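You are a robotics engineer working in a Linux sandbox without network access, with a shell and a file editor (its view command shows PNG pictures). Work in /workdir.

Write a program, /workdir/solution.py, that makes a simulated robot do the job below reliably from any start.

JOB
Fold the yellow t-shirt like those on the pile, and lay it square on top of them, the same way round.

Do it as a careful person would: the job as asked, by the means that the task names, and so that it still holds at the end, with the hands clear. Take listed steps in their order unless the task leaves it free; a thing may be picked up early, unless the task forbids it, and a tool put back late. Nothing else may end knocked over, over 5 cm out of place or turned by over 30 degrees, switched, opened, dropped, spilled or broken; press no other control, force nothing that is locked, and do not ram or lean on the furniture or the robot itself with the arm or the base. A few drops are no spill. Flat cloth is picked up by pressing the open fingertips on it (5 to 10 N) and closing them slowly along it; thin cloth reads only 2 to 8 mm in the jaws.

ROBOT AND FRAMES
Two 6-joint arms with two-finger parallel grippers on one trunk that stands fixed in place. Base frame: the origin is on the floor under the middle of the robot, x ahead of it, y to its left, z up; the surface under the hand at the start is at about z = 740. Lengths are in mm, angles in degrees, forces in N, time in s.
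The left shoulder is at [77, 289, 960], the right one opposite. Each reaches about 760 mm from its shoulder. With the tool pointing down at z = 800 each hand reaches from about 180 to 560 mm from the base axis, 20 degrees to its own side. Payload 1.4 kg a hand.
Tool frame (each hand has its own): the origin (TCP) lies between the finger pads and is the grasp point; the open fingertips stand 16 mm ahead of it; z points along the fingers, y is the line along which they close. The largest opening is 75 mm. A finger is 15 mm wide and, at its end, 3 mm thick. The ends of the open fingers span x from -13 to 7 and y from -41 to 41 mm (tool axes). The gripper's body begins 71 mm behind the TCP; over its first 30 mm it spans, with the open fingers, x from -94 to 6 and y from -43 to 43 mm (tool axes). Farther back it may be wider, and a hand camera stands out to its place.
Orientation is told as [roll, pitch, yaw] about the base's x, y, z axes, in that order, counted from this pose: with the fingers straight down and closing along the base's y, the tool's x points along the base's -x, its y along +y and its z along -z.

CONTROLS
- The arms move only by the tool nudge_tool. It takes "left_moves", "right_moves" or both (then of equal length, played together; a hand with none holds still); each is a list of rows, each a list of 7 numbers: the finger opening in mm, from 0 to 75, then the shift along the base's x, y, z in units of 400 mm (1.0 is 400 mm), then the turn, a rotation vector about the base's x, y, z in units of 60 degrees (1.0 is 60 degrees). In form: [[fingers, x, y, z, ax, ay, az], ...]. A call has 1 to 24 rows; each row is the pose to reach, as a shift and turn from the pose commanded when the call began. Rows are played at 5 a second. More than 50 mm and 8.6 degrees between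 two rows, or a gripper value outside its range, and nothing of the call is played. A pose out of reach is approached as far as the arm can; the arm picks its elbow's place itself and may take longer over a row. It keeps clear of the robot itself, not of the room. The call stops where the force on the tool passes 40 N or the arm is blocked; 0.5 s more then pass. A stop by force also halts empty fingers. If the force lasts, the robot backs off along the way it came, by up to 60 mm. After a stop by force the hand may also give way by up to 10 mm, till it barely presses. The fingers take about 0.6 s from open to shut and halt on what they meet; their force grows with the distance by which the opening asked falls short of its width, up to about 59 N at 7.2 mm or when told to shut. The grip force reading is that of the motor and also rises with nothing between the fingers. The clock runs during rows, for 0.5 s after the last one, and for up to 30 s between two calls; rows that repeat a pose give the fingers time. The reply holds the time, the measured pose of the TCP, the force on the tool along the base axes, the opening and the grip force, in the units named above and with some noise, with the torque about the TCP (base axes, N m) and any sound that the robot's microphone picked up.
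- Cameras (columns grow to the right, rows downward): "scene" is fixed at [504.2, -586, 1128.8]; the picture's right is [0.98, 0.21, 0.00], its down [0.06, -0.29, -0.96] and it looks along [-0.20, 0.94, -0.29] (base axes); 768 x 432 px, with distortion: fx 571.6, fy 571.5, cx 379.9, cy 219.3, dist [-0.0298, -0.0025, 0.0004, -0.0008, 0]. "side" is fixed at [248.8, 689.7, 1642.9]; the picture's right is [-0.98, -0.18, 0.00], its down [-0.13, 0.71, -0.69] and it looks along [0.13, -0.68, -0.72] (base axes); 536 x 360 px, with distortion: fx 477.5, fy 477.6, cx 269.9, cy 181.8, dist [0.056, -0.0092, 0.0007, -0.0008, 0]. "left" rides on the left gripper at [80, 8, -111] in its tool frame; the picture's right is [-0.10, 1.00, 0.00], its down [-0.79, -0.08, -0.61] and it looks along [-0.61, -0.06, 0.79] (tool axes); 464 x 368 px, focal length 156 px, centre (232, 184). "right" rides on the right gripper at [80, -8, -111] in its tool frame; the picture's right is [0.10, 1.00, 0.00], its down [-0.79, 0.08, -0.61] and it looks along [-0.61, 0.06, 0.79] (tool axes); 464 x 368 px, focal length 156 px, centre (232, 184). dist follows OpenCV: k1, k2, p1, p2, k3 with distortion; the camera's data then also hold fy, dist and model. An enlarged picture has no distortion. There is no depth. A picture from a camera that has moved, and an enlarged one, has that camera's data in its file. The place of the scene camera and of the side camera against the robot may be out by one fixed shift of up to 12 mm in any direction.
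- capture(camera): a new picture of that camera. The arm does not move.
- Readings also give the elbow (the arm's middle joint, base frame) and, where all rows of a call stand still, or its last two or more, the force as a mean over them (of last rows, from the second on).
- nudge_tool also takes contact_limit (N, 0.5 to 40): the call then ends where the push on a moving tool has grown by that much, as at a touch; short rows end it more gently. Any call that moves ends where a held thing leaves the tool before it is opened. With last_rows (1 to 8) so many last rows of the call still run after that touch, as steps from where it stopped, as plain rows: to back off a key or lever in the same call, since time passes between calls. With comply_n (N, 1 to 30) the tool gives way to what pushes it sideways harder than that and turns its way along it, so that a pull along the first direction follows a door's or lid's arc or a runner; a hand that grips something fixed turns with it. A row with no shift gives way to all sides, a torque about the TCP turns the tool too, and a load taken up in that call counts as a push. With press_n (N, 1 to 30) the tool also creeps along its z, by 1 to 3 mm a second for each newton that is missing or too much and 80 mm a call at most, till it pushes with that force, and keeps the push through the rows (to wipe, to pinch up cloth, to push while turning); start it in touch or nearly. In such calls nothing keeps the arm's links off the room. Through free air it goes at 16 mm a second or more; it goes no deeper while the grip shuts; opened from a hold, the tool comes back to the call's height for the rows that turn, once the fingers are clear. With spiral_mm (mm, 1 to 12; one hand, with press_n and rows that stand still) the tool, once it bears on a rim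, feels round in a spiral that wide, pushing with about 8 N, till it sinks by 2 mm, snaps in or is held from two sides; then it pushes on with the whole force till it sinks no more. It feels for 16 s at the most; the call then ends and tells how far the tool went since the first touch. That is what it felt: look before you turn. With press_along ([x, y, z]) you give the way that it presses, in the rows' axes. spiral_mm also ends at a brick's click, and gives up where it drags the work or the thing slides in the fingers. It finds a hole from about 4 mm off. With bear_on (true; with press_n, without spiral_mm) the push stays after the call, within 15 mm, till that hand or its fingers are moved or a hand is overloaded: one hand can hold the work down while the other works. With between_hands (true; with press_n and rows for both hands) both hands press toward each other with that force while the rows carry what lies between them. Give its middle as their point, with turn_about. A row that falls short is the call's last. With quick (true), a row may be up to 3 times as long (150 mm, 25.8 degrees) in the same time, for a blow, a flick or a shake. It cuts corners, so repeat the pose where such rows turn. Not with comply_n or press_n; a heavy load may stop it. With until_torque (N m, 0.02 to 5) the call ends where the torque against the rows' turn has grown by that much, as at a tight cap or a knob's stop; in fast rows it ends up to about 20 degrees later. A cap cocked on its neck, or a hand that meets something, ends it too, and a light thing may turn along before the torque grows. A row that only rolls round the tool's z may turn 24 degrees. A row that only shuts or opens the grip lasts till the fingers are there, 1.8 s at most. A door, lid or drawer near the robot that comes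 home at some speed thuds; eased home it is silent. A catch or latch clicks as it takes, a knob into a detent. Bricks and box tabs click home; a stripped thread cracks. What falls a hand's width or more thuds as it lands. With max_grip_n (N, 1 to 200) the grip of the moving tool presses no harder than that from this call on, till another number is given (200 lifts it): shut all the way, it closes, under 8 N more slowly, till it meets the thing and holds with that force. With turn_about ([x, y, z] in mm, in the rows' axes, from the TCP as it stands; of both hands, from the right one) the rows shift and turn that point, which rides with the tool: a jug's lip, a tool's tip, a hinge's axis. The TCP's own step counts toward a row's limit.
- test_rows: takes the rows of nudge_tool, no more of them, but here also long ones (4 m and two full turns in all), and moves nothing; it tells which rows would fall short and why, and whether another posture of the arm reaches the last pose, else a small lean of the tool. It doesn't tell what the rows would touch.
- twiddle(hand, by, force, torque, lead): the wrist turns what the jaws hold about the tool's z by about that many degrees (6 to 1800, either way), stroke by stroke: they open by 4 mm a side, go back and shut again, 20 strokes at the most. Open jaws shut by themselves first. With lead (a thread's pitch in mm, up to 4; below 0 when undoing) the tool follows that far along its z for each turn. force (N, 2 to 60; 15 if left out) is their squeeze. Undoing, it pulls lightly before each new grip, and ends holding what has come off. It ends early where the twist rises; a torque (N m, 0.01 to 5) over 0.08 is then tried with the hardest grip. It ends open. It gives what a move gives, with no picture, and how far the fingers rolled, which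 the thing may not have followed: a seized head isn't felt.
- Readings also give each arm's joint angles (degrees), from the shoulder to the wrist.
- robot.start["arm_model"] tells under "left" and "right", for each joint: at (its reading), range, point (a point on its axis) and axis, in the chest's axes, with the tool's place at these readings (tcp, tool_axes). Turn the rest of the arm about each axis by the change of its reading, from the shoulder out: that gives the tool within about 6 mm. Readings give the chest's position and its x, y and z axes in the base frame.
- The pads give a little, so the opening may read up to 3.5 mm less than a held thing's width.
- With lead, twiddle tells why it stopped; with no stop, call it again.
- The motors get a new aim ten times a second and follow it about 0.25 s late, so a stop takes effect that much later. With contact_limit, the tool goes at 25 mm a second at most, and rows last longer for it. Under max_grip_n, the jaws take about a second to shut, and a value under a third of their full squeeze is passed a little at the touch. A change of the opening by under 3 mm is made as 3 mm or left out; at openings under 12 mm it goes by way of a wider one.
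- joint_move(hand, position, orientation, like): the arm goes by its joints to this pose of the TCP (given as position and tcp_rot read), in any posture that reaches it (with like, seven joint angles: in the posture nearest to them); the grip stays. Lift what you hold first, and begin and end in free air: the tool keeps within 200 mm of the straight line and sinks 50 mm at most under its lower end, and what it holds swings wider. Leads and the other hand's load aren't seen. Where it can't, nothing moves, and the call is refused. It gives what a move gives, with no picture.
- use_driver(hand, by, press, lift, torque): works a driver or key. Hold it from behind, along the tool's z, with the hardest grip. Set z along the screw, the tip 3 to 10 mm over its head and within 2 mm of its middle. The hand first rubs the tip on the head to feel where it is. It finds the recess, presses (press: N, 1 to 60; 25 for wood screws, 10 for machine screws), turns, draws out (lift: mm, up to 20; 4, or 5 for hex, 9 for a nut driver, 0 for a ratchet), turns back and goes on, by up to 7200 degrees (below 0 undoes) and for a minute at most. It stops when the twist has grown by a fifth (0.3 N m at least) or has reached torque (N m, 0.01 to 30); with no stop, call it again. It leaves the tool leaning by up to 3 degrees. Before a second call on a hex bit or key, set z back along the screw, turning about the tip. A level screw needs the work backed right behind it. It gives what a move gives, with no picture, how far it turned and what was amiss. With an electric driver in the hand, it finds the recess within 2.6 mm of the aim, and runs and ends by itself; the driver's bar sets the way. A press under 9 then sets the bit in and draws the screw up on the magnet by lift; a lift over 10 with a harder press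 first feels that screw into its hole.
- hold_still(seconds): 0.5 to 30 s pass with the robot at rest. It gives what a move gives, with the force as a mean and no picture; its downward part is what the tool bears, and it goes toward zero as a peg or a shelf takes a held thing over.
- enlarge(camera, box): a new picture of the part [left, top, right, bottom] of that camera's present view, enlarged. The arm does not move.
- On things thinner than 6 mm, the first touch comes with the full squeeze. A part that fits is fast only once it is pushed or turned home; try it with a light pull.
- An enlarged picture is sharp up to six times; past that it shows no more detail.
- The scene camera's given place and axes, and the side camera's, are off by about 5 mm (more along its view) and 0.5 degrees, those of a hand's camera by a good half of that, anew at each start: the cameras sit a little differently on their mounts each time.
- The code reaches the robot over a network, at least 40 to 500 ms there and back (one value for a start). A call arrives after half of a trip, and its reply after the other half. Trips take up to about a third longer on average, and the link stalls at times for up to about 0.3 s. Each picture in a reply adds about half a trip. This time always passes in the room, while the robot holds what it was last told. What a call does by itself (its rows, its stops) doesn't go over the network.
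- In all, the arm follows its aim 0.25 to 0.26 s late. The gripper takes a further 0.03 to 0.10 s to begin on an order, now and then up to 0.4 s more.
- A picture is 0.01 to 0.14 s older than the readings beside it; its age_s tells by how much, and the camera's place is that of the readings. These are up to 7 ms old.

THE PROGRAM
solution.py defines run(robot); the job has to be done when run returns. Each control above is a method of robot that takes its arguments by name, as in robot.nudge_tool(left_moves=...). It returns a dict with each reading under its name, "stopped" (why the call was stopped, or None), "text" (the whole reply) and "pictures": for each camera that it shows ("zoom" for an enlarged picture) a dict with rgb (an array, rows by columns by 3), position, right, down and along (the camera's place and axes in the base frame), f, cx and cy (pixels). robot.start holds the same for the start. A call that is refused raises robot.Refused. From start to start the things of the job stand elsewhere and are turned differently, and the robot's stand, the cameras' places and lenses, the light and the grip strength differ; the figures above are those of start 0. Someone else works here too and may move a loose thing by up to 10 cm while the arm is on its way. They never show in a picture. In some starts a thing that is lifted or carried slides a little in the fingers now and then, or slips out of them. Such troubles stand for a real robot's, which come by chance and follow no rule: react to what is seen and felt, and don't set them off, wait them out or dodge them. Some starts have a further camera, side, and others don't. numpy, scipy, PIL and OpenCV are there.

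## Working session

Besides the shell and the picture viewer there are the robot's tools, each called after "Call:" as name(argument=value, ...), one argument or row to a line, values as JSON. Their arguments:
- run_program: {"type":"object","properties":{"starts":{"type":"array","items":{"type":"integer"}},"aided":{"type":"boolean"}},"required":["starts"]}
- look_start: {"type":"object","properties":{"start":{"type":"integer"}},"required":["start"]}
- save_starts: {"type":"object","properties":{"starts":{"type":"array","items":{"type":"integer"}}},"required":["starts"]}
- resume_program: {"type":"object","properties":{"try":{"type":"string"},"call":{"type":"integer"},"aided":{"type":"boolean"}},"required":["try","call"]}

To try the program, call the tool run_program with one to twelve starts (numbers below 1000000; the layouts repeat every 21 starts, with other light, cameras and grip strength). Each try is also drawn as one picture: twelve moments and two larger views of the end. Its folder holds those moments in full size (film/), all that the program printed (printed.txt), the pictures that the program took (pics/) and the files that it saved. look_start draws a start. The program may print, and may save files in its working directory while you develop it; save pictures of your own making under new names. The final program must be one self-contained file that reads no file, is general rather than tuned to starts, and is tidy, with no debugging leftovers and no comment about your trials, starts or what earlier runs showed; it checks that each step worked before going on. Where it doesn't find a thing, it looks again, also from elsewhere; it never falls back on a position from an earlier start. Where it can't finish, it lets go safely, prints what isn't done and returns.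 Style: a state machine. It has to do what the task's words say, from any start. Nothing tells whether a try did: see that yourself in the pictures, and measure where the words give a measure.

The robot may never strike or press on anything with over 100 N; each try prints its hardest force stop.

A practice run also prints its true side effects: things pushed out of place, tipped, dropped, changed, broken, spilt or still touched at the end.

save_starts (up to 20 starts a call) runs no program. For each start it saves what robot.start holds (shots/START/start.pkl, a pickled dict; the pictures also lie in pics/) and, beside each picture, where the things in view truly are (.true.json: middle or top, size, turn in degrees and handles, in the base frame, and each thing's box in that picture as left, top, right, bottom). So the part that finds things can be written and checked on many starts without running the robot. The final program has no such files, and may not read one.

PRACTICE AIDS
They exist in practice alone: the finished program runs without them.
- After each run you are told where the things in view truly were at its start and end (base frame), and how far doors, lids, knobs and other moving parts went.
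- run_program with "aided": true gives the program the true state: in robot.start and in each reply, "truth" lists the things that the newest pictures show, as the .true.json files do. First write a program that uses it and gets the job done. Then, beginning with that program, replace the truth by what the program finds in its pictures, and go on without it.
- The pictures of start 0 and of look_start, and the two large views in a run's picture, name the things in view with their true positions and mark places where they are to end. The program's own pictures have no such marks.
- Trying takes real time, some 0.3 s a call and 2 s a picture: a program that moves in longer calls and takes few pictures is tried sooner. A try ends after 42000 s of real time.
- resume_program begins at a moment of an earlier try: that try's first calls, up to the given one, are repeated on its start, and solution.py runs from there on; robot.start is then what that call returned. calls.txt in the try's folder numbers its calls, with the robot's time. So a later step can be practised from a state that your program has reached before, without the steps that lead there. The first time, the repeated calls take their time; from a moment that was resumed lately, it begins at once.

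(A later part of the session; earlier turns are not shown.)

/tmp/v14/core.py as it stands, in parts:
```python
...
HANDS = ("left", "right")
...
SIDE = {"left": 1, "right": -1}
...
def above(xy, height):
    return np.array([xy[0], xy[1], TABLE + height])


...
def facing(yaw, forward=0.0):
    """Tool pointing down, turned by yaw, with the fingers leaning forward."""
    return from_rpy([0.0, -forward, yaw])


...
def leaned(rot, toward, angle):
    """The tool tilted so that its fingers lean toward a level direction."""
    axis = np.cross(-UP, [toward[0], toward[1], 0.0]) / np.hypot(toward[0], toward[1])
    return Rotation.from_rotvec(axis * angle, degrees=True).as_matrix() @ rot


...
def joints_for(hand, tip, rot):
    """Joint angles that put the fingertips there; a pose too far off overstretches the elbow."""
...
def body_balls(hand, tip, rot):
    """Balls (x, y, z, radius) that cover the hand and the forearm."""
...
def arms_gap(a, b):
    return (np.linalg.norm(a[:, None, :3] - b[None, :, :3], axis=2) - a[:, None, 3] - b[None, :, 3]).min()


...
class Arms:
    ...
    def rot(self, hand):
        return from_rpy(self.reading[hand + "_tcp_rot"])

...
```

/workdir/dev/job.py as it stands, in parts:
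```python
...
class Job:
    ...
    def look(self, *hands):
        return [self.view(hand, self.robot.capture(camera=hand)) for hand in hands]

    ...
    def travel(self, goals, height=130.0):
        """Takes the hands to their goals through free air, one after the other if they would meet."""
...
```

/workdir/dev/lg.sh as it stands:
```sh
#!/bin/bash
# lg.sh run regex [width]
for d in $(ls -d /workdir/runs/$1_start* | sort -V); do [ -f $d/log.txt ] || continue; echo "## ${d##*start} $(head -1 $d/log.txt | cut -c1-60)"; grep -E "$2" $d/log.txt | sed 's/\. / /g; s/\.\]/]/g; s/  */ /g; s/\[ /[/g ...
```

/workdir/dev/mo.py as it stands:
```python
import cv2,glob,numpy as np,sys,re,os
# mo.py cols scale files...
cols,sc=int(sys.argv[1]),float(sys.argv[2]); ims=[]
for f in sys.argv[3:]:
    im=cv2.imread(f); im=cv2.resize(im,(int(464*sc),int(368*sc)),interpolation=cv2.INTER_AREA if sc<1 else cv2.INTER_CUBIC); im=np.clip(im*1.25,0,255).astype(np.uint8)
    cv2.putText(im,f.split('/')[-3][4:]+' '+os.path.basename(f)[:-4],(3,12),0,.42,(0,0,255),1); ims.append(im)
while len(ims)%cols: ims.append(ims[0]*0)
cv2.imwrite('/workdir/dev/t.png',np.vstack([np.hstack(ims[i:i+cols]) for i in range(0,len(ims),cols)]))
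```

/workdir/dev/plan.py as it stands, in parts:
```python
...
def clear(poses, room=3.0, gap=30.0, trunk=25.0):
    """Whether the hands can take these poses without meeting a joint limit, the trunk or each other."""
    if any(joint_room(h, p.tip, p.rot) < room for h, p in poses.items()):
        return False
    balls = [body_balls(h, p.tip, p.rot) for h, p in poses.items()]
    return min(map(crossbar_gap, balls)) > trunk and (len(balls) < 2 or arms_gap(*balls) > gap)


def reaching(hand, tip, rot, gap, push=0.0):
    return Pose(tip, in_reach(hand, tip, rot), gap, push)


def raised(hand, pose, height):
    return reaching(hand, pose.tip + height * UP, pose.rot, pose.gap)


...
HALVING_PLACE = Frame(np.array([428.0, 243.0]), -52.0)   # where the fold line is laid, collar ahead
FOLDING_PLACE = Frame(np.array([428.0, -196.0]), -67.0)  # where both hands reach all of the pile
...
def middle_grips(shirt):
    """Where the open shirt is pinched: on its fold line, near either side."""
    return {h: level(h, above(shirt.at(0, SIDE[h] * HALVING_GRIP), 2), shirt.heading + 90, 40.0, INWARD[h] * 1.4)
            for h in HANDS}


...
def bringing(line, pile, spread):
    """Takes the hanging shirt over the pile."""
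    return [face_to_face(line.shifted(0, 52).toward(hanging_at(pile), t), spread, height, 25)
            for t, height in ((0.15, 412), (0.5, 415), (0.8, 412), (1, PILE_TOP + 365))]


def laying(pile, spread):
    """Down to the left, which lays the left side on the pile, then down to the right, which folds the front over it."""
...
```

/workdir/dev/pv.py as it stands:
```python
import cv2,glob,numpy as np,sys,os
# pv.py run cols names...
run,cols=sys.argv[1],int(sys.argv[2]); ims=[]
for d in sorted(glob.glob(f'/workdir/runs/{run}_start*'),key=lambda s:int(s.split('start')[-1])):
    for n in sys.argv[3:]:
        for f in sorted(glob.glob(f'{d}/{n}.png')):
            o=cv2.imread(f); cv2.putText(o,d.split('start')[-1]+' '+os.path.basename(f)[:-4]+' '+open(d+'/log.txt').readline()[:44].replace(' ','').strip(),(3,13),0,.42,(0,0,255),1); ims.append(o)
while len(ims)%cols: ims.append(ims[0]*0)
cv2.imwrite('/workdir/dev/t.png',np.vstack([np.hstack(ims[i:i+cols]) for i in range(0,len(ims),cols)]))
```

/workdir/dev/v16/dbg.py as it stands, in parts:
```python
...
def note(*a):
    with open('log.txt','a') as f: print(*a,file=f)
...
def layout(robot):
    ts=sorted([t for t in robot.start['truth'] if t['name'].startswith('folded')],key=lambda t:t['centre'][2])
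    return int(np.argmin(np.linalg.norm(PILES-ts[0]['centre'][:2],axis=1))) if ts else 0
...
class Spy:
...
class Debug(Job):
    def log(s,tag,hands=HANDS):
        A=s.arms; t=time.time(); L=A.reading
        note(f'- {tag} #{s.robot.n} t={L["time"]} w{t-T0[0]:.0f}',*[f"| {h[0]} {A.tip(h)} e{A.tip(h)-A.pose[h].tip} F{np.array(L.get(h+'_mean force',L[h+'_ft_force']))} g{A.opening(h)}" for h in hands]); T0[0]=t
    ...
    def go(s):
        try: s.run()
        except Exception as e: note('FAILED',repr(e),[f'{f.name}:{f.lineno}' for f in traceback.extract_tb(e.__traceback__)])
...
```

Call:
run_program(
  starts=[2,3,5,11,7,15,20,0,4,13],
  aided=true,
)

```text
start 2: the program ran to its end; ended at 147 s after 63 calls; force stops 0; side effects: tee pile was pushed out of place; picture: runs/019_start2/film.png
truly, at the start (base frame, mm): yellow t-shirt middle [509.0, 69.0, 742.0], its own corners (two of the hem, then the upper outer ends) [[323.0, 285.0, 742.0], [245.0, -38.0, 742.0], [562.0, -203.0, 743.0], [679.0, 288.0, 743.0]], the middle of its top edge [706.0, 22.0, 742.0], 100% lying open; folded yellow t-shirt middle [335.0, -360.0, 771.0], turned -66.0 degrees; folded yellow t-shirt middle [332.0, -359.0, 750.0], turned -68.0 degrees
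truly, at the end (base frame, mm): yellow t-shirt middle [405.0, -188.0, 797.0], its own corners (two of the hem, then the upper outer ends) [[423.0, -279.0, 783.0], [402.0, -317.0, 783.0], [462.0, -198.0, 792.0], [356.0, -201.0, 782.0]], the middle of its top edge [471.0, -267.0, 793.0], 25% lying open; folded yellow t-shirt middle [414.0, -206.0, 771.0], turned -151.0 degrees; folded yellow t-shirt middle [411.0, -202.0, 750.0], turned -153.0 degrees

start 3: the program ran to its end; ended at 121 s after 55 calls; force stops 0; side effects: tee pile was pushed out of place; picture: runs/019_start3/film.png
truly, at the start (base frame, mm): yellow t-shirt middle [546.0, 49.0, 742.0], its own corners (two of the hem, then the upper outer ends) [[313.0, 213.0, 742.0], [317.0, -120.0, 742.0], [664.0, -202.0, 743.0], [658.0, 302.0, 743.0]], the middle of its top edge [749.0, 51.0, 742.0], 100% lying open; folded yellow t-shirt middle [378.0, -323.0, 771.0], turned -71.0 degrees; folded yellow t-shirt middle [376.0, -317.0, 750.0], turned -74.0 degrees
truly, at the end (base frame, mm): yellow t-shirt middle [400.0, -190.0, 795.0], its own corners (two of the hem, then the upper outer ends) [[422.0, -273.0, 783.0], [417.0, -334.0, 787.0], [459.0, -210.0, 797.0], [366.0, -182.0, 783.0]], the middle of its top edge [462.0, -273.0, 789.0], 27% lying open; folded yellow t-shirt middle [409.0, -210.0, 771.0], turned -150.0 degrees; folded yellow t-shirt middle [408.0, -206.0, 750.0], turned -152.0 degrees

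start 5: the program ran to its end; ended at 138 s after 55 calls; force stops 0; side effects: tee pile was pushed out of place; picture: runs/019_start5/film.png
truly, at the start (base frame, mm): yellow t-shirt middle [492.0, 46.0, 742.0], its own corners (two of the hem, then the upper outer ends) [[278.0, 235.0, 742.0], [245.0, -96.0, 742.0], [581.0, -216.0, 743.0], [631.0, 286.0, 743.0]], the middle of its top edge [694.0, 26.0, 742.0], 100% lying open; folded yellow t-shirt middle [551.0, -382.0, 771.0], turned -108.0 degrees; folded yellow t-shirt middle [550.0, -377.0, 750.0], turned -110.0 degrees
truly, at the end (base frame, mm): yellow t-shirt middle [419.0, -197.0, 798.0], its own corners (two of the hem, then the upper outer ends) [[454.0, -285.0, 783.0], [440.0, -310.0, 783.0], [473.0, -208.0, 800.0], [382.0, -221.0, 782.0]], the middle of its top edge [473.0, -285.0, 797.0], 24% lying open; folded yellow t-shirt middle [418.0, -214.0, 771.0], turned -152.0 degrees; folded yellow t-shirt middle [417.0, -210.0, 750.0], turned -154.0 degrees

start 11: the program ran to its end; ended at 153 s after 63 calls; force stops 0; side effects: tee pile was pushed out of place; picture: runs/019_start11/film.png
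truly, at the start (base frame, mm): yellow t-shirt middle [507.0, 160.0, 742.0], its own corners (two of the hem, then the upper outer ends) [[230.0, 227.0, 742.0], [355.0, -81.0, 742.0], [708.0, -31.0, 742.0], [518.0, 437.0, 742.0]], the middle of its top edge [695.0, 236.0, 742.0], 100% lying open; folded yellow t-shirt middle [539.0, -257.0, 771.0], turned -78.0 degrees; folded yellow t-shirt middle [538.0, -248.0, 750.0], turned -81.0 degrees
truly, at the end (base frame, mm): yellow t-shirt middle [409.0, -195.0, 800.0], its own corners (two of the hem, then the upper outer ends) [[444.0, -296.0, 783.0], [417.0, -311.0, 783.0], [458.0, -194.0, 794.0], [370.0, -210.0, 782.0]], the middle of its top edge [468.0, -271.0, 795.0], 23% lying open; folded yellow t-shirt middle [413.0, -205.0, 771.0], turned -149.0 degrees; folded yellow t-shirt middle [411.0, -201.0, 750.0], turned -150.0 degrees

start 7: the program ran to its end; ended at 116 s after 55 calls; force stops 0; side effects: tee pile was pushed out of place; picture: runs/019_start7/film.png
truly, at the start (base frame, mm): yellow t-shirt middle [473.0, 79.0, 742.0], its own corners (two of the hem, then the upper outer ends) [[238.0, 240.0, 742.0], [245.0, -93.0, 742.0], [593.0, -171.0, 743.0], [582.0, 334.0, 743.0]], the middle of its top edge [676.0, 83.0, 742.0], 100% lying open; folded yellow t-shirt middle [430.0, -318.0, 771.0], turned -117.0 degrees; folded yellow t-shirt middle [428.0, -309.0, 750.0], turned -120.0 degrees
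truly, at the end (base frame, mm): yellow t-shirt middle [419.0, -198.0, 794.0], its own corners (two of the hem, then the upper outer ends) [[464.0, -283.0, 783.0], [428.0, -323.0, 786.0], [461.0, -220.0, 793.0], [384.0, -239.0, 783.0]], the middle of its top edge [478.0, -289.0, 791.0], 28% lying open; folded yellow t-shirt middle [423.0, -207.0, 771.0], turned -152.0 degrees; folded yellow t-shirt middle [422.0, -203.0, 750.0], turned -154.0 degrees

start 15: the program ran to its end; ended at 135 s after 56 calls; force stops 0; side effects: tee pile was pushed out of place; picture: runs/019_start15/film.png
truly, at the start (base frame, mm): yellow t-shirt middle [515.0, -30.0, 742.0], its own corners (two of the hem, then the upper outer ends) [[267.0, 111.0, 742.0], [303.0, -220.0, 742.0], [656.0, -268.0, 743.0], [602.0, 234.0, 743.0]], the middle of its top edge [717.0, -8.0, 742.0], 100% lying open; folded yellow t-shirt middle [484.0, -490.0, 771.0], turned -69.0 degrees; folded yellow t-shirt middle [482.0, -487.0, 750.0], turned -71.0 degrees
truly, at the end (base frame, mm): yellow t-shirt middle [408.0, -192.0, 795.0], its own corners (two of the hem, then the upper outer ends) [[449.0, -287.0, 783.0], [406.0, -325.0, 783.0], [441.0, -188.0, 796.0], [390.0, -220.0, 783.0]], the middle of its top edge [467.0, -274.0, 794.0], 28% lying open; folded yellow t-shirt middle [422.0, -205.0, 771.0], turned -151.0 degrees; folded yellow t-shirt middle [420.0, -201.0, 750.0], turned -154.0 degrees

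start 20: the program ran to its end; ended at 138 s after 55 calls; force stops 0; side effects: tee pile was pushed out of place; picture: runs/019_start20/film.png
truly, at the start (base frame, mm): yellow t-shirt middle [463.0, -2.0, 742.0], its own corners (two of the hem, then the upper outer ends) [[190.0, 80.0, 742.0], [298.0, -235.0, 742.0], [654.0, -203.0, 743.0], [488.0, 273.0, 743.0]], the middle of its top edge [655.0, 64.0, 742.0], 100% lying open; folded yellow t-shirt middle [444.0, -389.0, 771.0], turned -95.0 degrees; folded yellow t-shirt middle [442.0, -390.0, 750.0], turned -97.0 degrees
truly, at the end (base frame, mm): yellow t-shirt middle [415.0, -209.0, 795.0], its own corners (two of the hem, then the upper outer ends) [[464.0, -309.0, 783.0], [427.0, -337.0, 782.0], [451.0, -207.0, 794.0], [392.0, -235.0, 783.0]], the middle of its top edge [471.0, -288.0, 793.0], 27% lying open; folded yellow t-shirt middle [424.0, -212.0, 771.0], turned -149.0 degrees; folded yellow t-shirt middle [422.0, -208.0, 750.0], turned -151.0 degrees

start 0: the program ran to its end; ended at 124 s after 55 calls; force stops 0; side effects: tee pile was pushed out of place; picture: runs/019_start0/film.png
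truly, at the start (base frame, mm): yellow t-shirt middle [469.0, 71.0, 742.0], its own corners (two of the hem, then the upper outer ends) [[229.0, 225.0, 742.0], [247.0, -107.0, 742.0], [597.0, -175.0, 743.0], [571.0, 329.0, 743.0]], the middle of its top edge [672.0, 82.0, 742.0], 100% lying open; folded yellow t-shirt middle [460.0, -406.0, 771.0], turned -65.0 degrees; folded yellow t-shirt middle [457.0, -405.0, 750.0], turned -67.0 degrees
truly, at the end (base frame, mm): yellow t-shirt middle [400.0, -186.0, 796.0], its own corners (two of the hem, then the upper outer ends) [[445.0, -276.0, 783.0], [416.0, -305.0, 783.0], [449.0, -186.0, 794.0], [380.0, -232.0, 782.0]], the middle of its top edge [459.0, -271.0, 793.0], 27% lying open; folded yellow t-shirt middle [404.0, -204.0, 771.0], turned -149.0 degrees; folded yellow t-shirt middle [403.0, -200.0, 750.0], turned -149.0 degrees

start 4: the program ran to its end; ended at 181 s after 87 calls; force stops 0; side effects: tee pile was pushed out of place; picture: runs/019_start4/film.png
truly, at the start (base frame, mm): yellow t-shirt middle [501.0, 123.0, 742.0], its own corners (two of the hem, then the upper outer ends) [[299.0, 324.0, 742.0], [246.0, -5.0, 742.0], [575.0, -144.0, 743.0], [654.0, 354.0, 743.0]], the middle of its top edge [701.0, 91.0, 742.0], 100% lying open; folded yellow t-shirt middle [365.0, -300.0, 771.0], turned -57.0 degrees; folded yellow t-shirt middle [360.0, -301.0, 750.0], turned -59.0 degrees
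truly, at the end (base frame, mm): yellow t-shirt middle [401.0, -187.0, 797.0], its own corners (two of the hem, then the upper outer ends) [[427.0, -305.0, 783.0], [378.0, -300.0, 783.0], [448.0, -176.0, 792.0], [372.0, -249.0, 783.0]], the middle of its top edge [450.0, -269.0, 798.0], 25% lying open; folded yellow t-shirt middle [406.0, -205.0, 771.0], turned -151.0 degrees; folded yellow t-shirt middle [405.0, -199.0, 750.0], turned -152.0 degrees

start 13: the program ran to its end; ended at 99 s after 47 calls; force stops 0; side effects: tee pile was pushed out of place; picture: runs/019_start13/film.png
truly, at the start (base frame, mm): yellow t-shirt middle [541.0, -59.0, 742.0], its own corners (two of the hem, then the upper outer ends) [[301.0, 95.0, 742.0], [319.0, -238.0, 742.0], [670.0, -304.0, 743.0], [642.0, 199.0, 743.0]], the middle of its top edge [744.0, -48.0, 742.0], 100% lying open; folded yellow t-shirt middle [385.0, -458.0, 771.0], turned -117.0 degrees; folded yellow t-shirt middle [383.0, -449.0, 750.0], turned -120.0 degrees
truly, at the end (base frame, mm): yellow t-shirt middle [418.0, -201.0, 796.0], its own corners (two of the hem, then the upper outer ends) [[442.0, -296.0, 783.0], [406.0, -320.0, 783.0], [469.0, -223.0, 792.0], [400.0, -224.0, 782.0]], the middle of its top edge [462.0, -296.0, 793.0], 25% lying open; folded yellow t-shirt middle [420.0, -215.0, 771.0], turned -156.0 degrees; folded yellow t-shirt middle [421.0, -212.0, 750.0], turned -158.0 degrees
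```

```bash
cd /workdir; dev/lg.sh 019 '^(ST|ON|TROUBLE|STOP|FAILED)' 220 | sed 's/ L \[[^]]*\] R \[[^]]*\]//'; dev/lg.sh 019 '^see halved' | grep -o 'corners.*' | awk 'NR%2==0' | cut -c9-50 | tr '\n' ' ';  python3 dev/pv.py 019 5 fold
```

```text
## 0 0
ST a hemL [108 -110 117] slvL [34 -88 50] neck [106 -89 304] c [4 -102 259] hemR [97 -120 333] slvR [21 -117 238]
ON pile err (0 6 0) stack (-6 2 -1) print (-12 17 1) 0.77 over 14 own [83 -2 93 -42 8 48 12 -35] cor [97 -76 94 88 -115 81 -113 -80] neck [86 13] c [-17 6] 796.0 top 817.0
## 2 2
ST a hemL [82 -96 97] slvL [-11 -58 43] neck [96 -87 282] c [-5 -91 254] hemR [110 -122 334] slvR [22 -120 240]
ON pile err (-2 5 0) stack (-8 4 -1) print (-17 26 4) 0.69 over 16 own [68 -28 91 -64 16 46 -32 -48] cor [98 -74 89 84 -114 70 -108 -79] neck [81 20] c [-20 1] 797.0 top 832.0
## 3 3
ST a hemL [75 -101 97] slvL [-19 -85 47] neck [98 -92 281] c [-4 -99 258] hemR [122 -124 332] slvR [30 -122 239]
ON pile err (-4 7 1) stack (-11 7 -1) print (-18 17 7) 0.79 over 28 own [61 -20 111 -55 25 43 -46 -23] cor [105 -87 71 92 -135 76 -100 -84] neck [81 14] c [-22 2] 795.0 top 818.0
## 4 4
ST a hemL [120 -133 107] slvL [56 -81 41] neck [105 -104 299] c [8 -93 246] hemR [89 -119 345] slvR [15 -113 228]
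ON pile err (-2 5 -0) stack (-12 7 -2) print (-23 26 -6) 0.77 over 18 own [98 -30 70 -71 -5 51 22 -51] cor [82 -85 93 78 -116 69 -128 -51] neck [77 7] c [-18 4] 797.0 top 824.0
## 5 5
ST a hemL [83 -82 98] slvL [-2 -72 42] neck [100 -78 284] c [-4 -92 254] hemR [111 -108 318] slvR [22 -125 240]
ON pile err (-8 10 -0) stack (-14 8 -2) print (-11 28 4) 0.80 over 26 own [80 -2 95 -26 21 51 -11 -35] cor [96 -71 92 87 -119 70 -107 -76] neck [89 15] c [-15 9] 798.0 top 830.0
## 7 7
ST a hemL [108 -131 122] slvL [33 -102 52] neck [114 -107 301] c [11 -112 263] hemR [115 -124 339] slvR [40 -142 249]
ON pile err (2 2 0) stack (5 -4 1) print (3 8 3) 0.90 over 6 own [86 1 105 -50 29 27 10 -49] cor [98 -86 88 97 -115 84 -109 -85] neck [98 10] c [-10 1] 794.0 top 819.0
## 11 11
ST a hemL [79 -108 110] slvL [-9 -82 51] neck [101 -91 283] c [-3 -100 259] hemR [111 -130 319] slvR [8 -140 241]
ON pile err (-2 5 0) stack (-2 5 -1) print (-8 28 6) 0.65 over 6 own [94 -20 93 -51 14 44 -18 -39] cor [89 -84 94 77 -104 62 -110 -65] neck [85 13] c [-11 2] 800.0 top 835.0
## 13 13
ST a hemL [111 -104 123] slvL [36 -89 54] neck [115 -93 305] c [11 -98 261] hemR [118 -116 340] slvR [43 -133 238]
ON pile err (-3 7 1) stack (-8 5 -1) print (-6 19 1) 0.84 over 16 own [83 -13 90 -55 27 42 0 -22] cor [87 -83 85 91 -120 71 -114 -69] neck [91 5] c [-14 4] 796.0 top 821.0
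## 15 15
ST a hemL [112 -119 113] slvL [27 -101 50] neck [105 -94 301] c [4 -114 260] hemR [118 -132 338] slvR [3 -134 246]
ON pile err (1 -1 -1) stack (-3 -11 4) print (-16 -0 2) 0.76 over 16 own [85 -16 97 -72 -6 25 -2 -35] cor [82 -102 93 83 -124 63 -112 -95] neck [82 6] c [-18 -6] 795.0 top 823.0
## 20 20
ST a hemL [108 -130 119] slvL [16 -77 49] neck [99 -112 296] c [5 -109 259] hemR [115 -144 334] slvR [11 -141 239]
ON pile err (-3 1 -0) stack (1 -2 -0) print (-12 4 1) 0.72 over 8 own [104 -16 109 -62 10 26 3 -39] cor [98 -102 110 78 -110 64 -110 -83] neck [89 1] c [-7 -6] 795.0 top 820.0
[76 174 70 -123 -30 -192 -26 199] neck [87 [93 180 97 -141 -24 -193 -24 188] neck [95 [111 170 105 -153 -21 -192 -6 182] neck [1 [79 187 61 -129 -45 -167 -17 198] neck [81 [92 176 93 -147 -11 -185 22 182] neck [106 [77 173 92 -137 -17 -184 -15 188] neck [96 [89 162 89 -150 -18 -183 -5 172] neck [100 [90 168 88 -158 -20 -197 -4 186] neck [102 [78 185 103 -116 -33 -166 -29 184] neck [8 [61 156 110 -143 -20 -189 -21 180] neck [9 
```

View /workdir/dev/t.png

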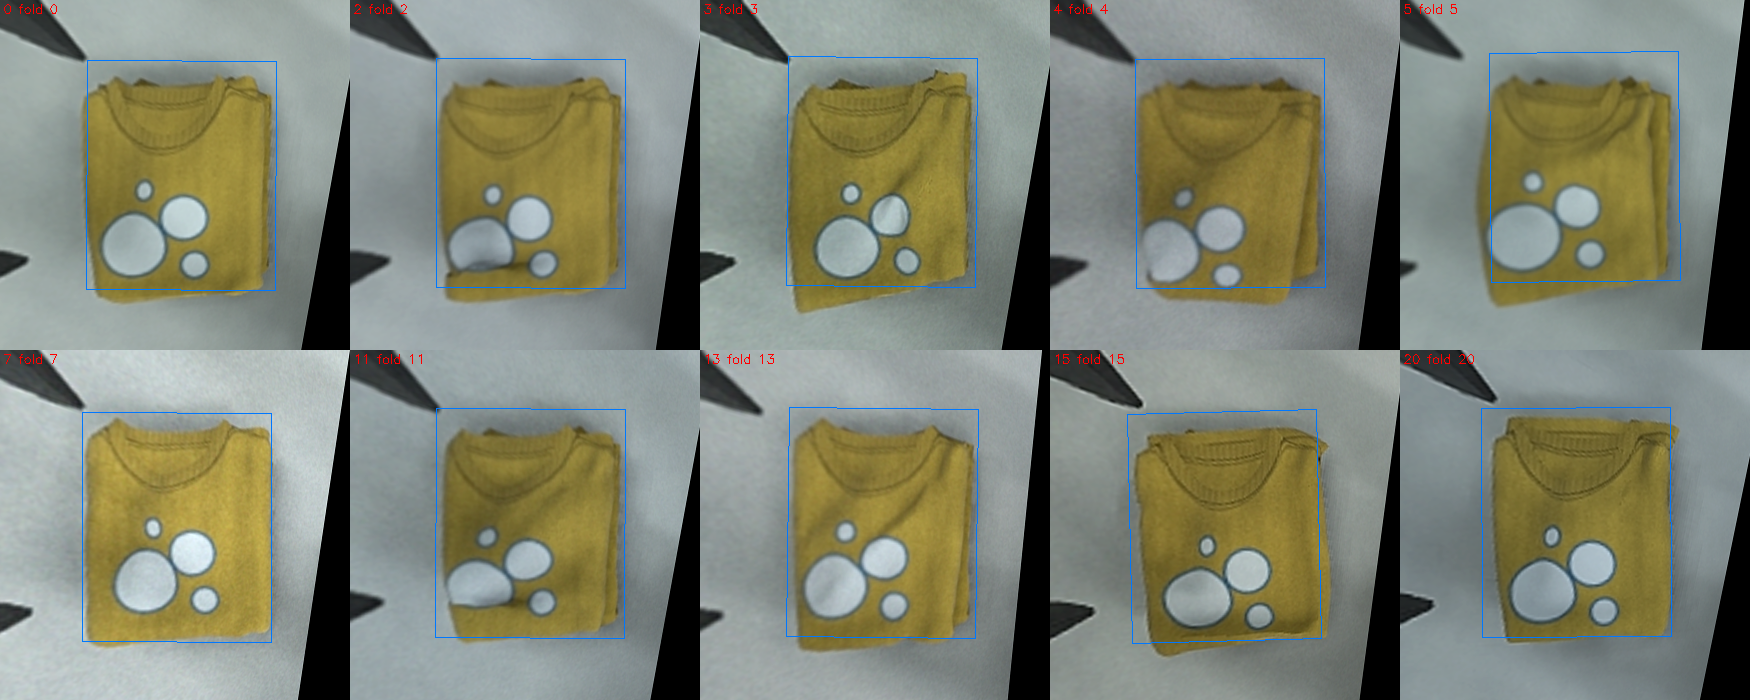

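```bash
cd /workdir; python3 dev/mo.py 4 0.9 runs/017_start{0,7,2,3}/./a_right.png runs/017_start{0,7,2,3}/./b_right.png runs/017_start{0,7,2,3}/./b_left.png
```

```text
(no output)
```

View /workdir/dev/t.png

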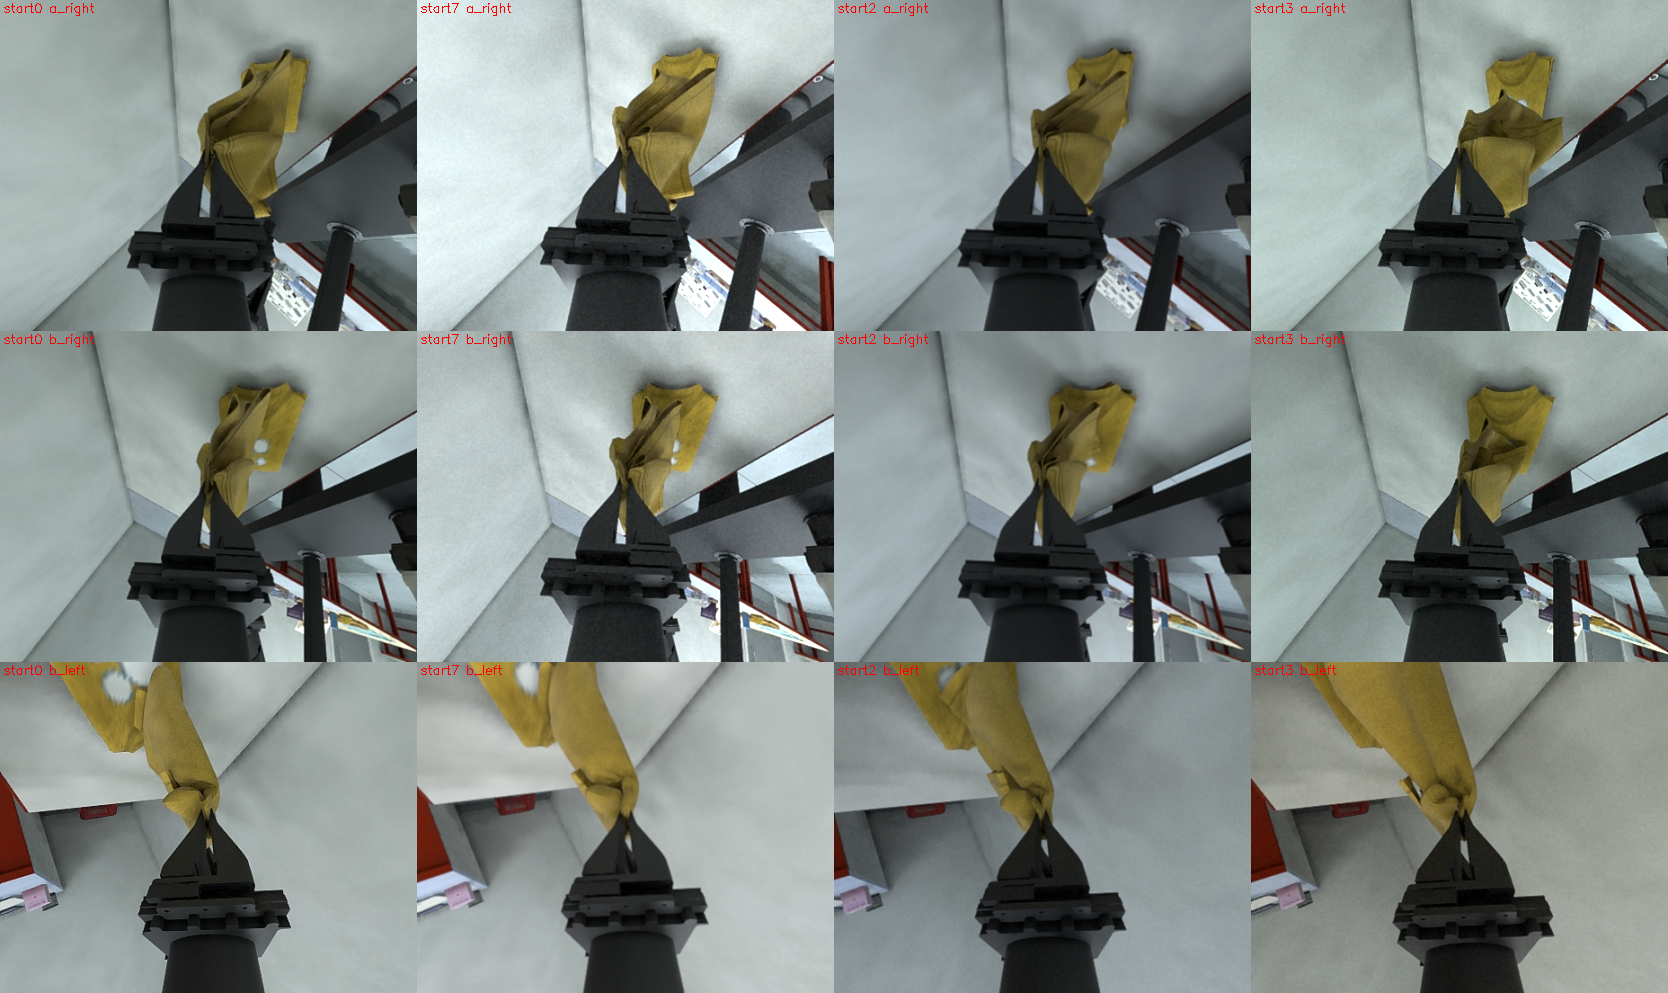

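```bash
cd /workdir; cat > dev/tl.py <<'E'
import re,glob,sys,numpy as np
np.set_printoptions(precision=1,suppress=True,linewidth=200)
def nums(s): return np.array([float(x) for x in re.findall(r'-?\d+\.?\d*',s)])
for d in sorted(glob.glob(f'/workdir/runs/{sys.argv[1]}_start*'),key=lambda s:int(s.split('start')[-1])):
    L=open(d+'/log.txt').read().split('\n')
    off=nums([l for l in L if l.startswith('see shirt')][-1].split('top')[1])[1:]
    st=[l for l in L if l.startswith('ST a')][0]; n=nums(st).reshape(-1,3)
    pin=[l for l in L if l.startswith('- pinched')]; z=[[nums(p)[2] for p in l.split('|')[1:]] for l in (pin[0],pin[-1])]
    g=[nums(p)[-1] for p in pin[-1].split('|')[1:]]
    hv=nums([l for l in L if l.startswith('see halved')][-1])[1:4]
    print(d.split('start')[-1].rjust(3),off,'L',n[0],'R',n[1],'hem',n[2][0],'slv',n[3][0],'neckz',n[4][2],'z',np.ravel(z)-740,g,hv)
E
python3 dev/tl.py 019; grep -n "def tool_of" -B32 dev/cal.py | head -60 | cut -c1-200
```

```text
  0 [ 0.1 -1.7 -4.4 -1.4  3.3 -1.2] L [ -64. -102.  357.] R [  75. -101.  363.] hem 108.0 slv 34.0 neckz 304.0 z [1. 3. 5. 5.] [np.float64(5.5), np.float64(4.4)] [489. 153. -53.]
  2 [-0.  -0.   1.2  1.7 -0.1  0.8] L [-68. -99. 358.] R [  79. -102.  366.] hem 82.0 slv -11.0 neckz 282.0 z [ 2.  8.  5. 12.] [np.float64(6.5), np.float64(6.8)] [490. 148. -48.]
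  3 [-0.7  1.7  3.3  2.7  1.4  3.8] L [ -68. -101.  352.] R [  77. -100.  365.] hem 75.0 slv -19.0 neckz 281.0 z [ 3.  7.  4. 11.] [np.float64(6.5), np.float64(6.2)] [490. 162. -47.]
  4 [ 3.9  1.5  1.1 -0.9 -1.1  0.7] L [ -68. -100.  358.] R [  81. -105.  364.] hem 120.0 slv 56.0 neckz 299.0 z [ 5.  5. 11.  9.] [np.float64(6.8), np.float64(7.9)] [486. 145. -50.]
  5 [-1.1  1.1 -0.3  3.7 -1.  -3.1] L [-77. -96. 355.] R [ 74. -98. 365.] hem 83.0 slv -2.0 neckz 284.0 z [ 2.  9.  2. 15.] [np.float64(6.4), np.float64(6.4)] [492. 157. -46.]
  7 [-1.5 -0.9 -1.1 -1.6  1.1 -0.1] L [ -65. -108.  355.] R [  78. -106.  365.] hem 108.0 slv 33.0 neckz 301.0 z [0. 3. 3. 7.] [np.float64(7.6), np.float64(5.8)] [483. 158. -53.]
 11 [ 1.1  0.7 -0.3  2.8 -0.3  2.6] L [ -66. -101.  362.] R [  80. -101.  364.] hem 79.0 slv -9.0 neckz 283.0 z [ 3. 14.  6. 12.] [np.float64(6.1), np.float64(4.6)] [495. 157. -48.]
 13 [0.4 0.8 4.9 0.3 1.3 2.1] L [ -65. -101.  357.] R [ 79. -98. 367.] hem 111.0 slv 36.0 neckz 305.0 z [2. 4. 6. 9.] [np.float64(6.4), np.float64(5.5)] [488. 163. -49.]
 15 [-3.4  0.3  0.7 -1.3  0.2  0.8] L [ -65. -106.  354.] R [  77. -111.  364.] hem 112.0 slv 27.0 neckz 301.0 z [0. 4. 2. 6.] [np.float64(6.7), np.float64(6.7)] [485. 151. -53.]
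 20 [-3.2 -2.5  0.2  0.4 -1.5 -1.1] L [ -71. -105.  355.] R [  71. -107.  365.] hem 108.0 slv 16.0 neckz 296.0 z [-2.  6.  2. 13.] [np.float64(5.3), np.float64(6.9)] [492. 167. -52.]
1-import sys,glob,json,re,os,pickle
2-exec(open('/workdir/dev/core.py').read()); exec(open('/workdir/dev/see0.py').read())
3-np.set_printoptions(precision=1,suppress=True,linewidth=190)
4-def pic(f):
5-    c=json.load(open(f[:-4]+'.json')); c['rgb']=cv2.imread(f)[:,:,::-1].copy(); return c
6-def things(s):
7-    th={}
8-    for f in glob.glob(f'/workdir/shots/{s}/pics/*.true.json'):
9-        for t in json.load(open(f))['things']: th[(t['name'],tuple(t['centre']))]=t
10-    return list(th.values())
11-def flat_truth(s):
12-    t=[t for t in things(s) if t['name']=='yellow t-shirt'][0]; c=np.array(t['own_corners'])[:,:2]; o=(c[0]+c[1])/2
13-    return Frame(o,heading_of(np.array(t['neck'][:2])-o+(c[2]+c[3])/2-o))
14-def pile_truth(s):
15-    p=max([t for t in things(s) if t['name'].startswith('folded')],key=lambda t:t['centre'][2]); return Frame(np.array(p['centre'][:2]),(p['yaw']+180)%180-90)
16-CAM={'left':(np.array([80,8,-111.]),np.array([[-.1,1,0],[-.79,-.08,-.61],[-.61,-.06,.79]]).T),'right':(np.array([80,-8,-111.]),np.array([[.1,1,0],[-.79,.08,-.61],[-.61,.06,.79]]).T)}
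17:def tool_of(cam,h):
```

```bash
cd /workdir; wc -l dev/cal*.py; cat dev/cal4.py | cut -c1-260 | head -40; echo ------; cat dev/cal5.py | cut -c1-260 | head -40
```

```text
  40 dev/cal.py
  13 dev/cal2.py
  17 dev/cal3.py
  11 dev/cal4.py
  19 dev/cal5.py
 100 total
exec(open('/workdir/dev/cal.py').read().split("if __name__")[0])
D={}
for s in (0,1,2,3,4,5):
    F=flat_truth(s)
    for h in HANDS:
        for f in sorted(glob.glob(f'runs/007_start{s}/pics/*_{h}.png'))+glob.glob(f'runs/011_start{s}/pics/00[23]_{h}.png'):
            v=View(pic(f))
            try: x,e,n,_=solve(v,F)
            except Exception as ex: continue
            tip,R=tool_of(v.camera,h); D.setdefault((s,h),[]).append(dict(x=x,e=e,n=n,H=solve.H,q=joints_for(h,tip,R),cam=v.camera.position,R=R,tip=tip))
pickle.dump(D,open('/tmp/D.pkl','wb'))
------
exec(open('/workdir/dev/cal.py').read().split("if __name__")[0])
D=pickle.load(open('/tmp/D.pkl','rb'))
def A_of(h,d):
    t0,R0=links(h,d['q'])[3:]; loc=R0.T@(d['cam']-t0); cols=[]
    for e in .01*np.eye(6):
        t,R=links(h,d['q']+e)[3:]; cols.append(np.r_[turn_between(R0,R),t+R@loc-d['cam']]/.01)
    A=np.array(cols).T
    M=np.zeros((6,6)); M[:3,:3]=d['R']; M[3:,3:]=d['R']
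    return np.c_[A,M]
for (s,h),L in D.items():
    L=[d for d in L if d['e']<.4 and d['n']>300]; rows=[];rhs=[]
    for d in L:
        H=d['H']/d['n']; H=H[:6,:6]-np.outer(H[:6,6],H[6,:6])/H[6,6]; w,U=np.linalg.eigh(H); d['S']=(U*np.sqrt(np.maximum(w,0))).T
        rows.append(d['S']@A_of(h,d)/.3); rhs.append(d['S']@d['x'][:6]/.3)
    th=np.linalg.lstsq(np.vstack(rows+[np.diag(1/np.array([2,2,2,3,3,3,.3,.3,.3,2,2,2]))]),np.r_[np.concatenate(rhs),np.zeros(12)],rcond=None)[0]
    print(s,h[0],'dq',th[:6],'mount',th[6:],'px before',np.array([np.linalg.norm(d['S']@d['x'][:6]) for d in L]),'after',np.array([np.linalg.norm(d['S']@(d['x'][:6]-A_of(h,d)@th)) for d in L]))
    if s<2:
        for d in L:
            t2,R2=tool_of(Camera(d['cam'],d['R']@CAM[h][1],1,0).corrected(d['x'][:3],d['x'][3:6]),h); print('     ',d['n'],'q',d['q'].round(),'rot',d['R'].T@d['x'][:3],'tip',t2-d['tip'],'model',d['R'].T@(A_of(h,d)@th)[:3],links(h,d['q']+th[:6])[3]-links(h,d['q
```

```bash
cd /workdir; sed -n 17,40p dev/cal.py | cut -c1-240; python3 dev/cal4.py 2>&1 | tail -2; python3 dev/cal5.py | grep -v '^   ' | cut -c1-220
```

```text
def tool_of(cam,h):
    U,_,Vt=np.linalg.svd(cam.axes@CAM[h][1].T); R=U@Vt; return cam.position+R@([0,0,16]-CAM[h][0]),R
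def scale(c,F,pat,p):
    d=lambda q:pat.distance(F.local(c.ground(q,pat.height)))
    return 1/np.maximum(np.hypot(d(p+[.2,0])-d(p-[.2,0]),d(p+[0,.2])-d(p-[0,.2]))/.4,.5)
def solve(v,F,pat=None,x=None):
    pat=pat or FLAT; px=v.border(); steps=(30,10,4,2) if x is None else (2,); x=np.zeros(7) if x is None else x
    for sc in steps:
        c=v.camera.corrected(x[:3],x[3:6]); d=pat.distance(F.local(c.ground(px,pat.height))); k=np.abs(d)<sc*2.5+4; p=px[k]; w=scale(c,F,pat,p)
        f=lambda x:np.r_[w*pat.distance(F.local(v.camera.corrected(x[:3],x[3:6]).ground(p,pat.height)))-x[6],x[:3]/10,x[3:6]/30*(sc/2),x[6]*sc]
        r=least_squares(f,x,loss='soft_l1',f_scale=sc/5,x_scale=[1,1,1,5,5,5,.3],jac=lambda x:np.array([(f(x+e)-f(x))/.02 for e in .02*np.eye(7)]).T,max_nfev=12); x=r.x
    J=r.jac[:-7]; solve.H=J.T@J; solve.w=w
    return x,np.sqrt(np.mean(np.minimum(r.fun[:-7]**2,1))),len(p),p
if __name__=='__main__':
    out=[]
    for s in (0,1,2,3,4,5):
        F=flat_truth(s)
        for h in HANDS:
            for f in sorted(glob.glob(f'runs/007_start{s}/pics/*_{h}.png'))+glob.glob(f'runs/011_start{s}/pics/00[23]_{h}.png'):
                v=View(pic(f))
                try: x,e,n,_=solve(v,F)
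                except Exception as ex: print(ex); continue
                tip,R=tool_of(v.camera,h); tip2,R2=tool_of(v.camera.corrected(x[:3],x[3:]),h); q=joints_for(h,tip,R); dq=joints_for(h,tip2,R2)-q
                print(s,h[0],f[-14:-10],n,'%.2f'%e,'q',q.round(),'rot(tool)',R.T@x[:3],'tip',tip2-tip,'dq',dq)
0 l dq [ 0.7  1.  -0.6  0.3 -1.7  3. ] mount [ 0.1 -0.3 -0.1 -1.6  2.  -2.9] px before [3.  8.5 9.  6.8 7.  5.8 5.7] after [0.6 0.6 0.5 0.6 0.3 0.4 0.6]
0 r dq [-1.3 -0.9  1.3 -1.9  3.6  1.5] mount [ 0.2  0.3  0.   1.3 -1.1  1.3] px before [6.  6.8 5.  6.2 4.9 7.7] after [0.5 0.5 0.5 0.3 0.5 0.7]
1 l dq [-0.7  2.9 -3.4  3.3  1.9 -2.4] mount [ 0.3 -0.2  0.  -1.2 -0.  -2.5] px before [ 5.9 11.9 11.9  9.2  8.5] after [1.6 0.6 0.5 0.6 0.7]
1 r dq [ 0.3  0.5  0.1 -0.7  0.1  3.8] mount [-0.5 -0.2 -0.2  1.1  3.3 -3.4] px before [4.4 5.5 4.8 6.3 3.7 4.  2.8] after [0.4 0.5 0.6 0.6 0.2 0.2 0.2]
2 l dq [ 0.1  0.4 -1.   0.8  0.2 -1. ] mount [ 0.2 -0.1  0.   0.  -0.8 -0.2] px before [0.9 0.9 1.  1.4 0.8 1.5 0.7] after [0.2 0.3 0.1 0.5 0.1 0.2 0.3]
2 r dq [-0.3  1.1 -1.3  2.3 -0.4 -1.1] mount [-0.2 -0.2  0.  -0.7 -0.6 -0.9] px before [4.4 2.9 3.3 1.7 5.4 2.2 4.8] after [1.  0.7 0.6 0.7 0.5 1.6 1.2]
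3 l dq [-0.8  1.  -0.5 -0.8  1.7 -3.4] mount [ 0.1 -0.4  0.2 -1.2 -2.9 -1.1] px before [3.3 7.9 2.7 5.5 5.3 3.4 4.9] after [0.2 0.3 0.5 0.5 0.5 0.5 0.6]
3 r dq [-1.4  0.6 -0.6  2.6  1.4 -4. ] mount [-0.1 -0.2  0.  -4.6  0.5  0.5] px before [7.5 6.7 8.9 8.3 7.8 4.3] after [1.  0.5 0.6 0.6 0.9 0.6]
4 l dq [-0.8  1.6 -1.5  3.4  1.6 -0.1] mount [-0.2 -0.1 -0.1 -2.7  1.2 -1.5] px before [ 6.8  7.5  9.2 13.1 10.9 10.3] after [0.7 0.8 0.9 1.2 1.  0.7]
4 r dq [ 0.5  0.   1.9 -2.3 -1.2 -0.9] mount [-0.3 -0.3  0.1  0.4 -2.1 -2.5] px before [3.4 3.8 5.4 1.4 3.3 4.1] after [0.7 0.5 0.5 0.6 0.4 0.8]
5 l dq [-0.7  1.  -0.7 -0.7  0.8  1.1] mount [ 0.4 -0.4 -0.2  2.4  3.3 -4. ] px before [3.6 2.2 2.4 1.2 2.2 2.4 2.4] after [0.8 0.5 0.6 0.6 0.9 0.7 0.7]
5 r dq [ -8.5  37.6 -28.7  -6.3  -3.6  18.7] mount [-17.9   0.1   3.6 117.  -86.2  92.6] px before [ 10.2  98.6  21.1 146.6  14.5] after [12.9 11.7 19.9 30.4 23.2]
```

```bash
cd /workdir; cat > dev/e14.py <<'E'
VIEWS=[(420,150,260,15,42,0),(380,130,130,10,0,0),(470,200,230,75,10,0),(600,190,200,90,15,0),(400,120,230,-35,15,0),(450,110,330,10,55,0),(420,130,200,10,12,25),(480,230,170,60,35,0)]
def calib(h,c,x,dy,z,yaw,fwd,sway):
    s=SIDE[h]; return reaching(h,above([x,np.clip(c,-20,100)+s*dy],z),leaned(facing(-s*yaw,fwd),[0,-s],sway),75.)
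class Try(Debug):
    def grip_shirt(s):
        for V in VIEWS:
            try: s.travel({h:calib(h,s.shirt.origin[1],*V) for h in HANDS})
            except (Halted,Unfinished) as e: note('skip',V,e); continue
            s.look(*HANDS)
        s.travel({h: raised(h, p, 55) for h, p in middle_grips(s.shirt).items()}); s.look(*HANDS)
def run(robot):
    note(layout(robot)); J=Try(Spy(robot)); J.go(); J.log('end')
E
dev/mk.sh dev/core.py dev/see.py dev/plan.py dev/job.py dev/dbg.py dev/e14.py; python3 - <<'E'
exec(open('/workdir/solution.py').read())
for c in (-20,100):
  for V in VIEWS:
    P={h:calib(h,c,*V) for h in HANDS}; B=[body_balls(h,p.tip,p.rot) for h,p in P.items()]
    print(c,V,clear(P),round(arms_gap(*B)),round(min(map(crossbar_gap,B))),*[joints_for(h,p.tip,p.rot) for h,p in P.items()])
for st in [bringing(HALVING_PLACE,FOLDING_PLACE,80)[-1]]+laying(FOLDING_PLACE,80)[0]+laying(FOLDING_PLACE,80)[1][-1:]: print(*[(joints_for(h,p.tip,p.rot),round(np.degrees(np.arccos(-p.rot[2,2])))) for h,p in st.items()])
E
```

```text
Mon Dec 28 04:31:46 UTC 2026
-20 (420, 150, 260, 15, 42, 0) True 215 188 [-28.  -2. 107.  34.   9.  10.] [ 21.  -6. 110.  34.  -4.  -5.]
-20 (380, 130, 130, 10, 0, 0) True 133 174 [-29.  34.  82.  64.   0.  19.] [ 23.  30.  88.  62.   0. -13.]
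-20 (470, 200, 230, 75, 10, 0) True 236 284 [-18.  35.  57.  81.  -8. -57.] [12. 32. 61. 80.  9. 62.]
-20 (600, 190, 200, 90, 15, 0) True 261 268 [-13.  44.  54.  57. -15. -77.] [ 9. 44. 51. 62. 15. 81.]
-20 (400, 120, 230, -35, 15, 0) True 58 236 [-31.  26.  70.  78.  14.  65.] [ 26.  21.  78.  74. -13. -60.]
-20 (450, 110, 330, 10, 55, 0) True 142 228 [-35.  -0.  97.  31.  20.  15.] [ 29.  -5. 102.  30. -15. -11.]
-20 (420, 130, 200, 10, 12, 25) True 206 205 [-17.  19.  92.  49. -22.  14.] [11. 17. 94. 51. 23. -8.]
-20 (480, 230, 170, 60, 35, 0) True 386 244 [ -5.  21.  95.  42. -28. -50.] [-1. 21. 94. 46. 30. 56.]
100 (420, 150, 260, 15, 42, 0) True 215 188 [ -6. -10. 114.  35.  -6.  -7.] [ 40.   8.  96.  37. -16. -19.]
100 (380, 130, 130, 10, 0, 0) True 136 174 [-12.  25.  96.  59.   0.   2.] [ 37.  45.  64.  71.   0. -27.]
100 (470, 200, 230, 75, 10, 0) True 239 275 [ -2.  30.  64.  81. -10. -73.] [27. 38. 51. 78.  7. 47.]
100 (600, 190, 200, 90, 15, 0) True 264 263 [ -0.  43.  53.  64. -15. -89.] [21. 45. 54. 50. 14. 69.]
100 (400, 120, 230, -35, 15, 0) True 63 231 [-14.  13.  87.  69.  11.  48.] [ 40.  34.  57.  80. -15. -75.]
100 (450, 110, 330, 10, 55, 0) True 142 228 [-14. -12. 108.  29.   4.   2.] [ 45.  12.  83.  36. -28. -22.]
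100 (420, 130, 200, 10, 12, 25) True 206 205 [  1.  17.  93.  57. -27.  -6.] [ 28.  25.  84.  47.  17. -24.]
100 (480, 230, 170, 60, 35, 0) True 386 244 [ 13.  25.  88.  55. -33. -70.] [16. 23. 93. 37. 23. 38.]
(array([-74.,  26.,  52.,  47.,  33.,  -4.]), 62) (array([-12., -14.,  83.,  81.,  26., 111.]), 39)
(array([-61.,  34.,  55.,  47.,  25., -14.]), 50) (array([ -1.,  11.,  77.,  75.,  20., 112.]), 26)
(array([-48.,  45.,  56.,  42.,  18., -25.]), 41) (array([  7.,  32.,  71.,  59.,  18., 106.]), 25)
(array([-65.,  53.,  69.,  40.,  13.,  -7.]), 23) (array([ -4.,  16., 128.,  31.,  23., 112.]), 23)
```

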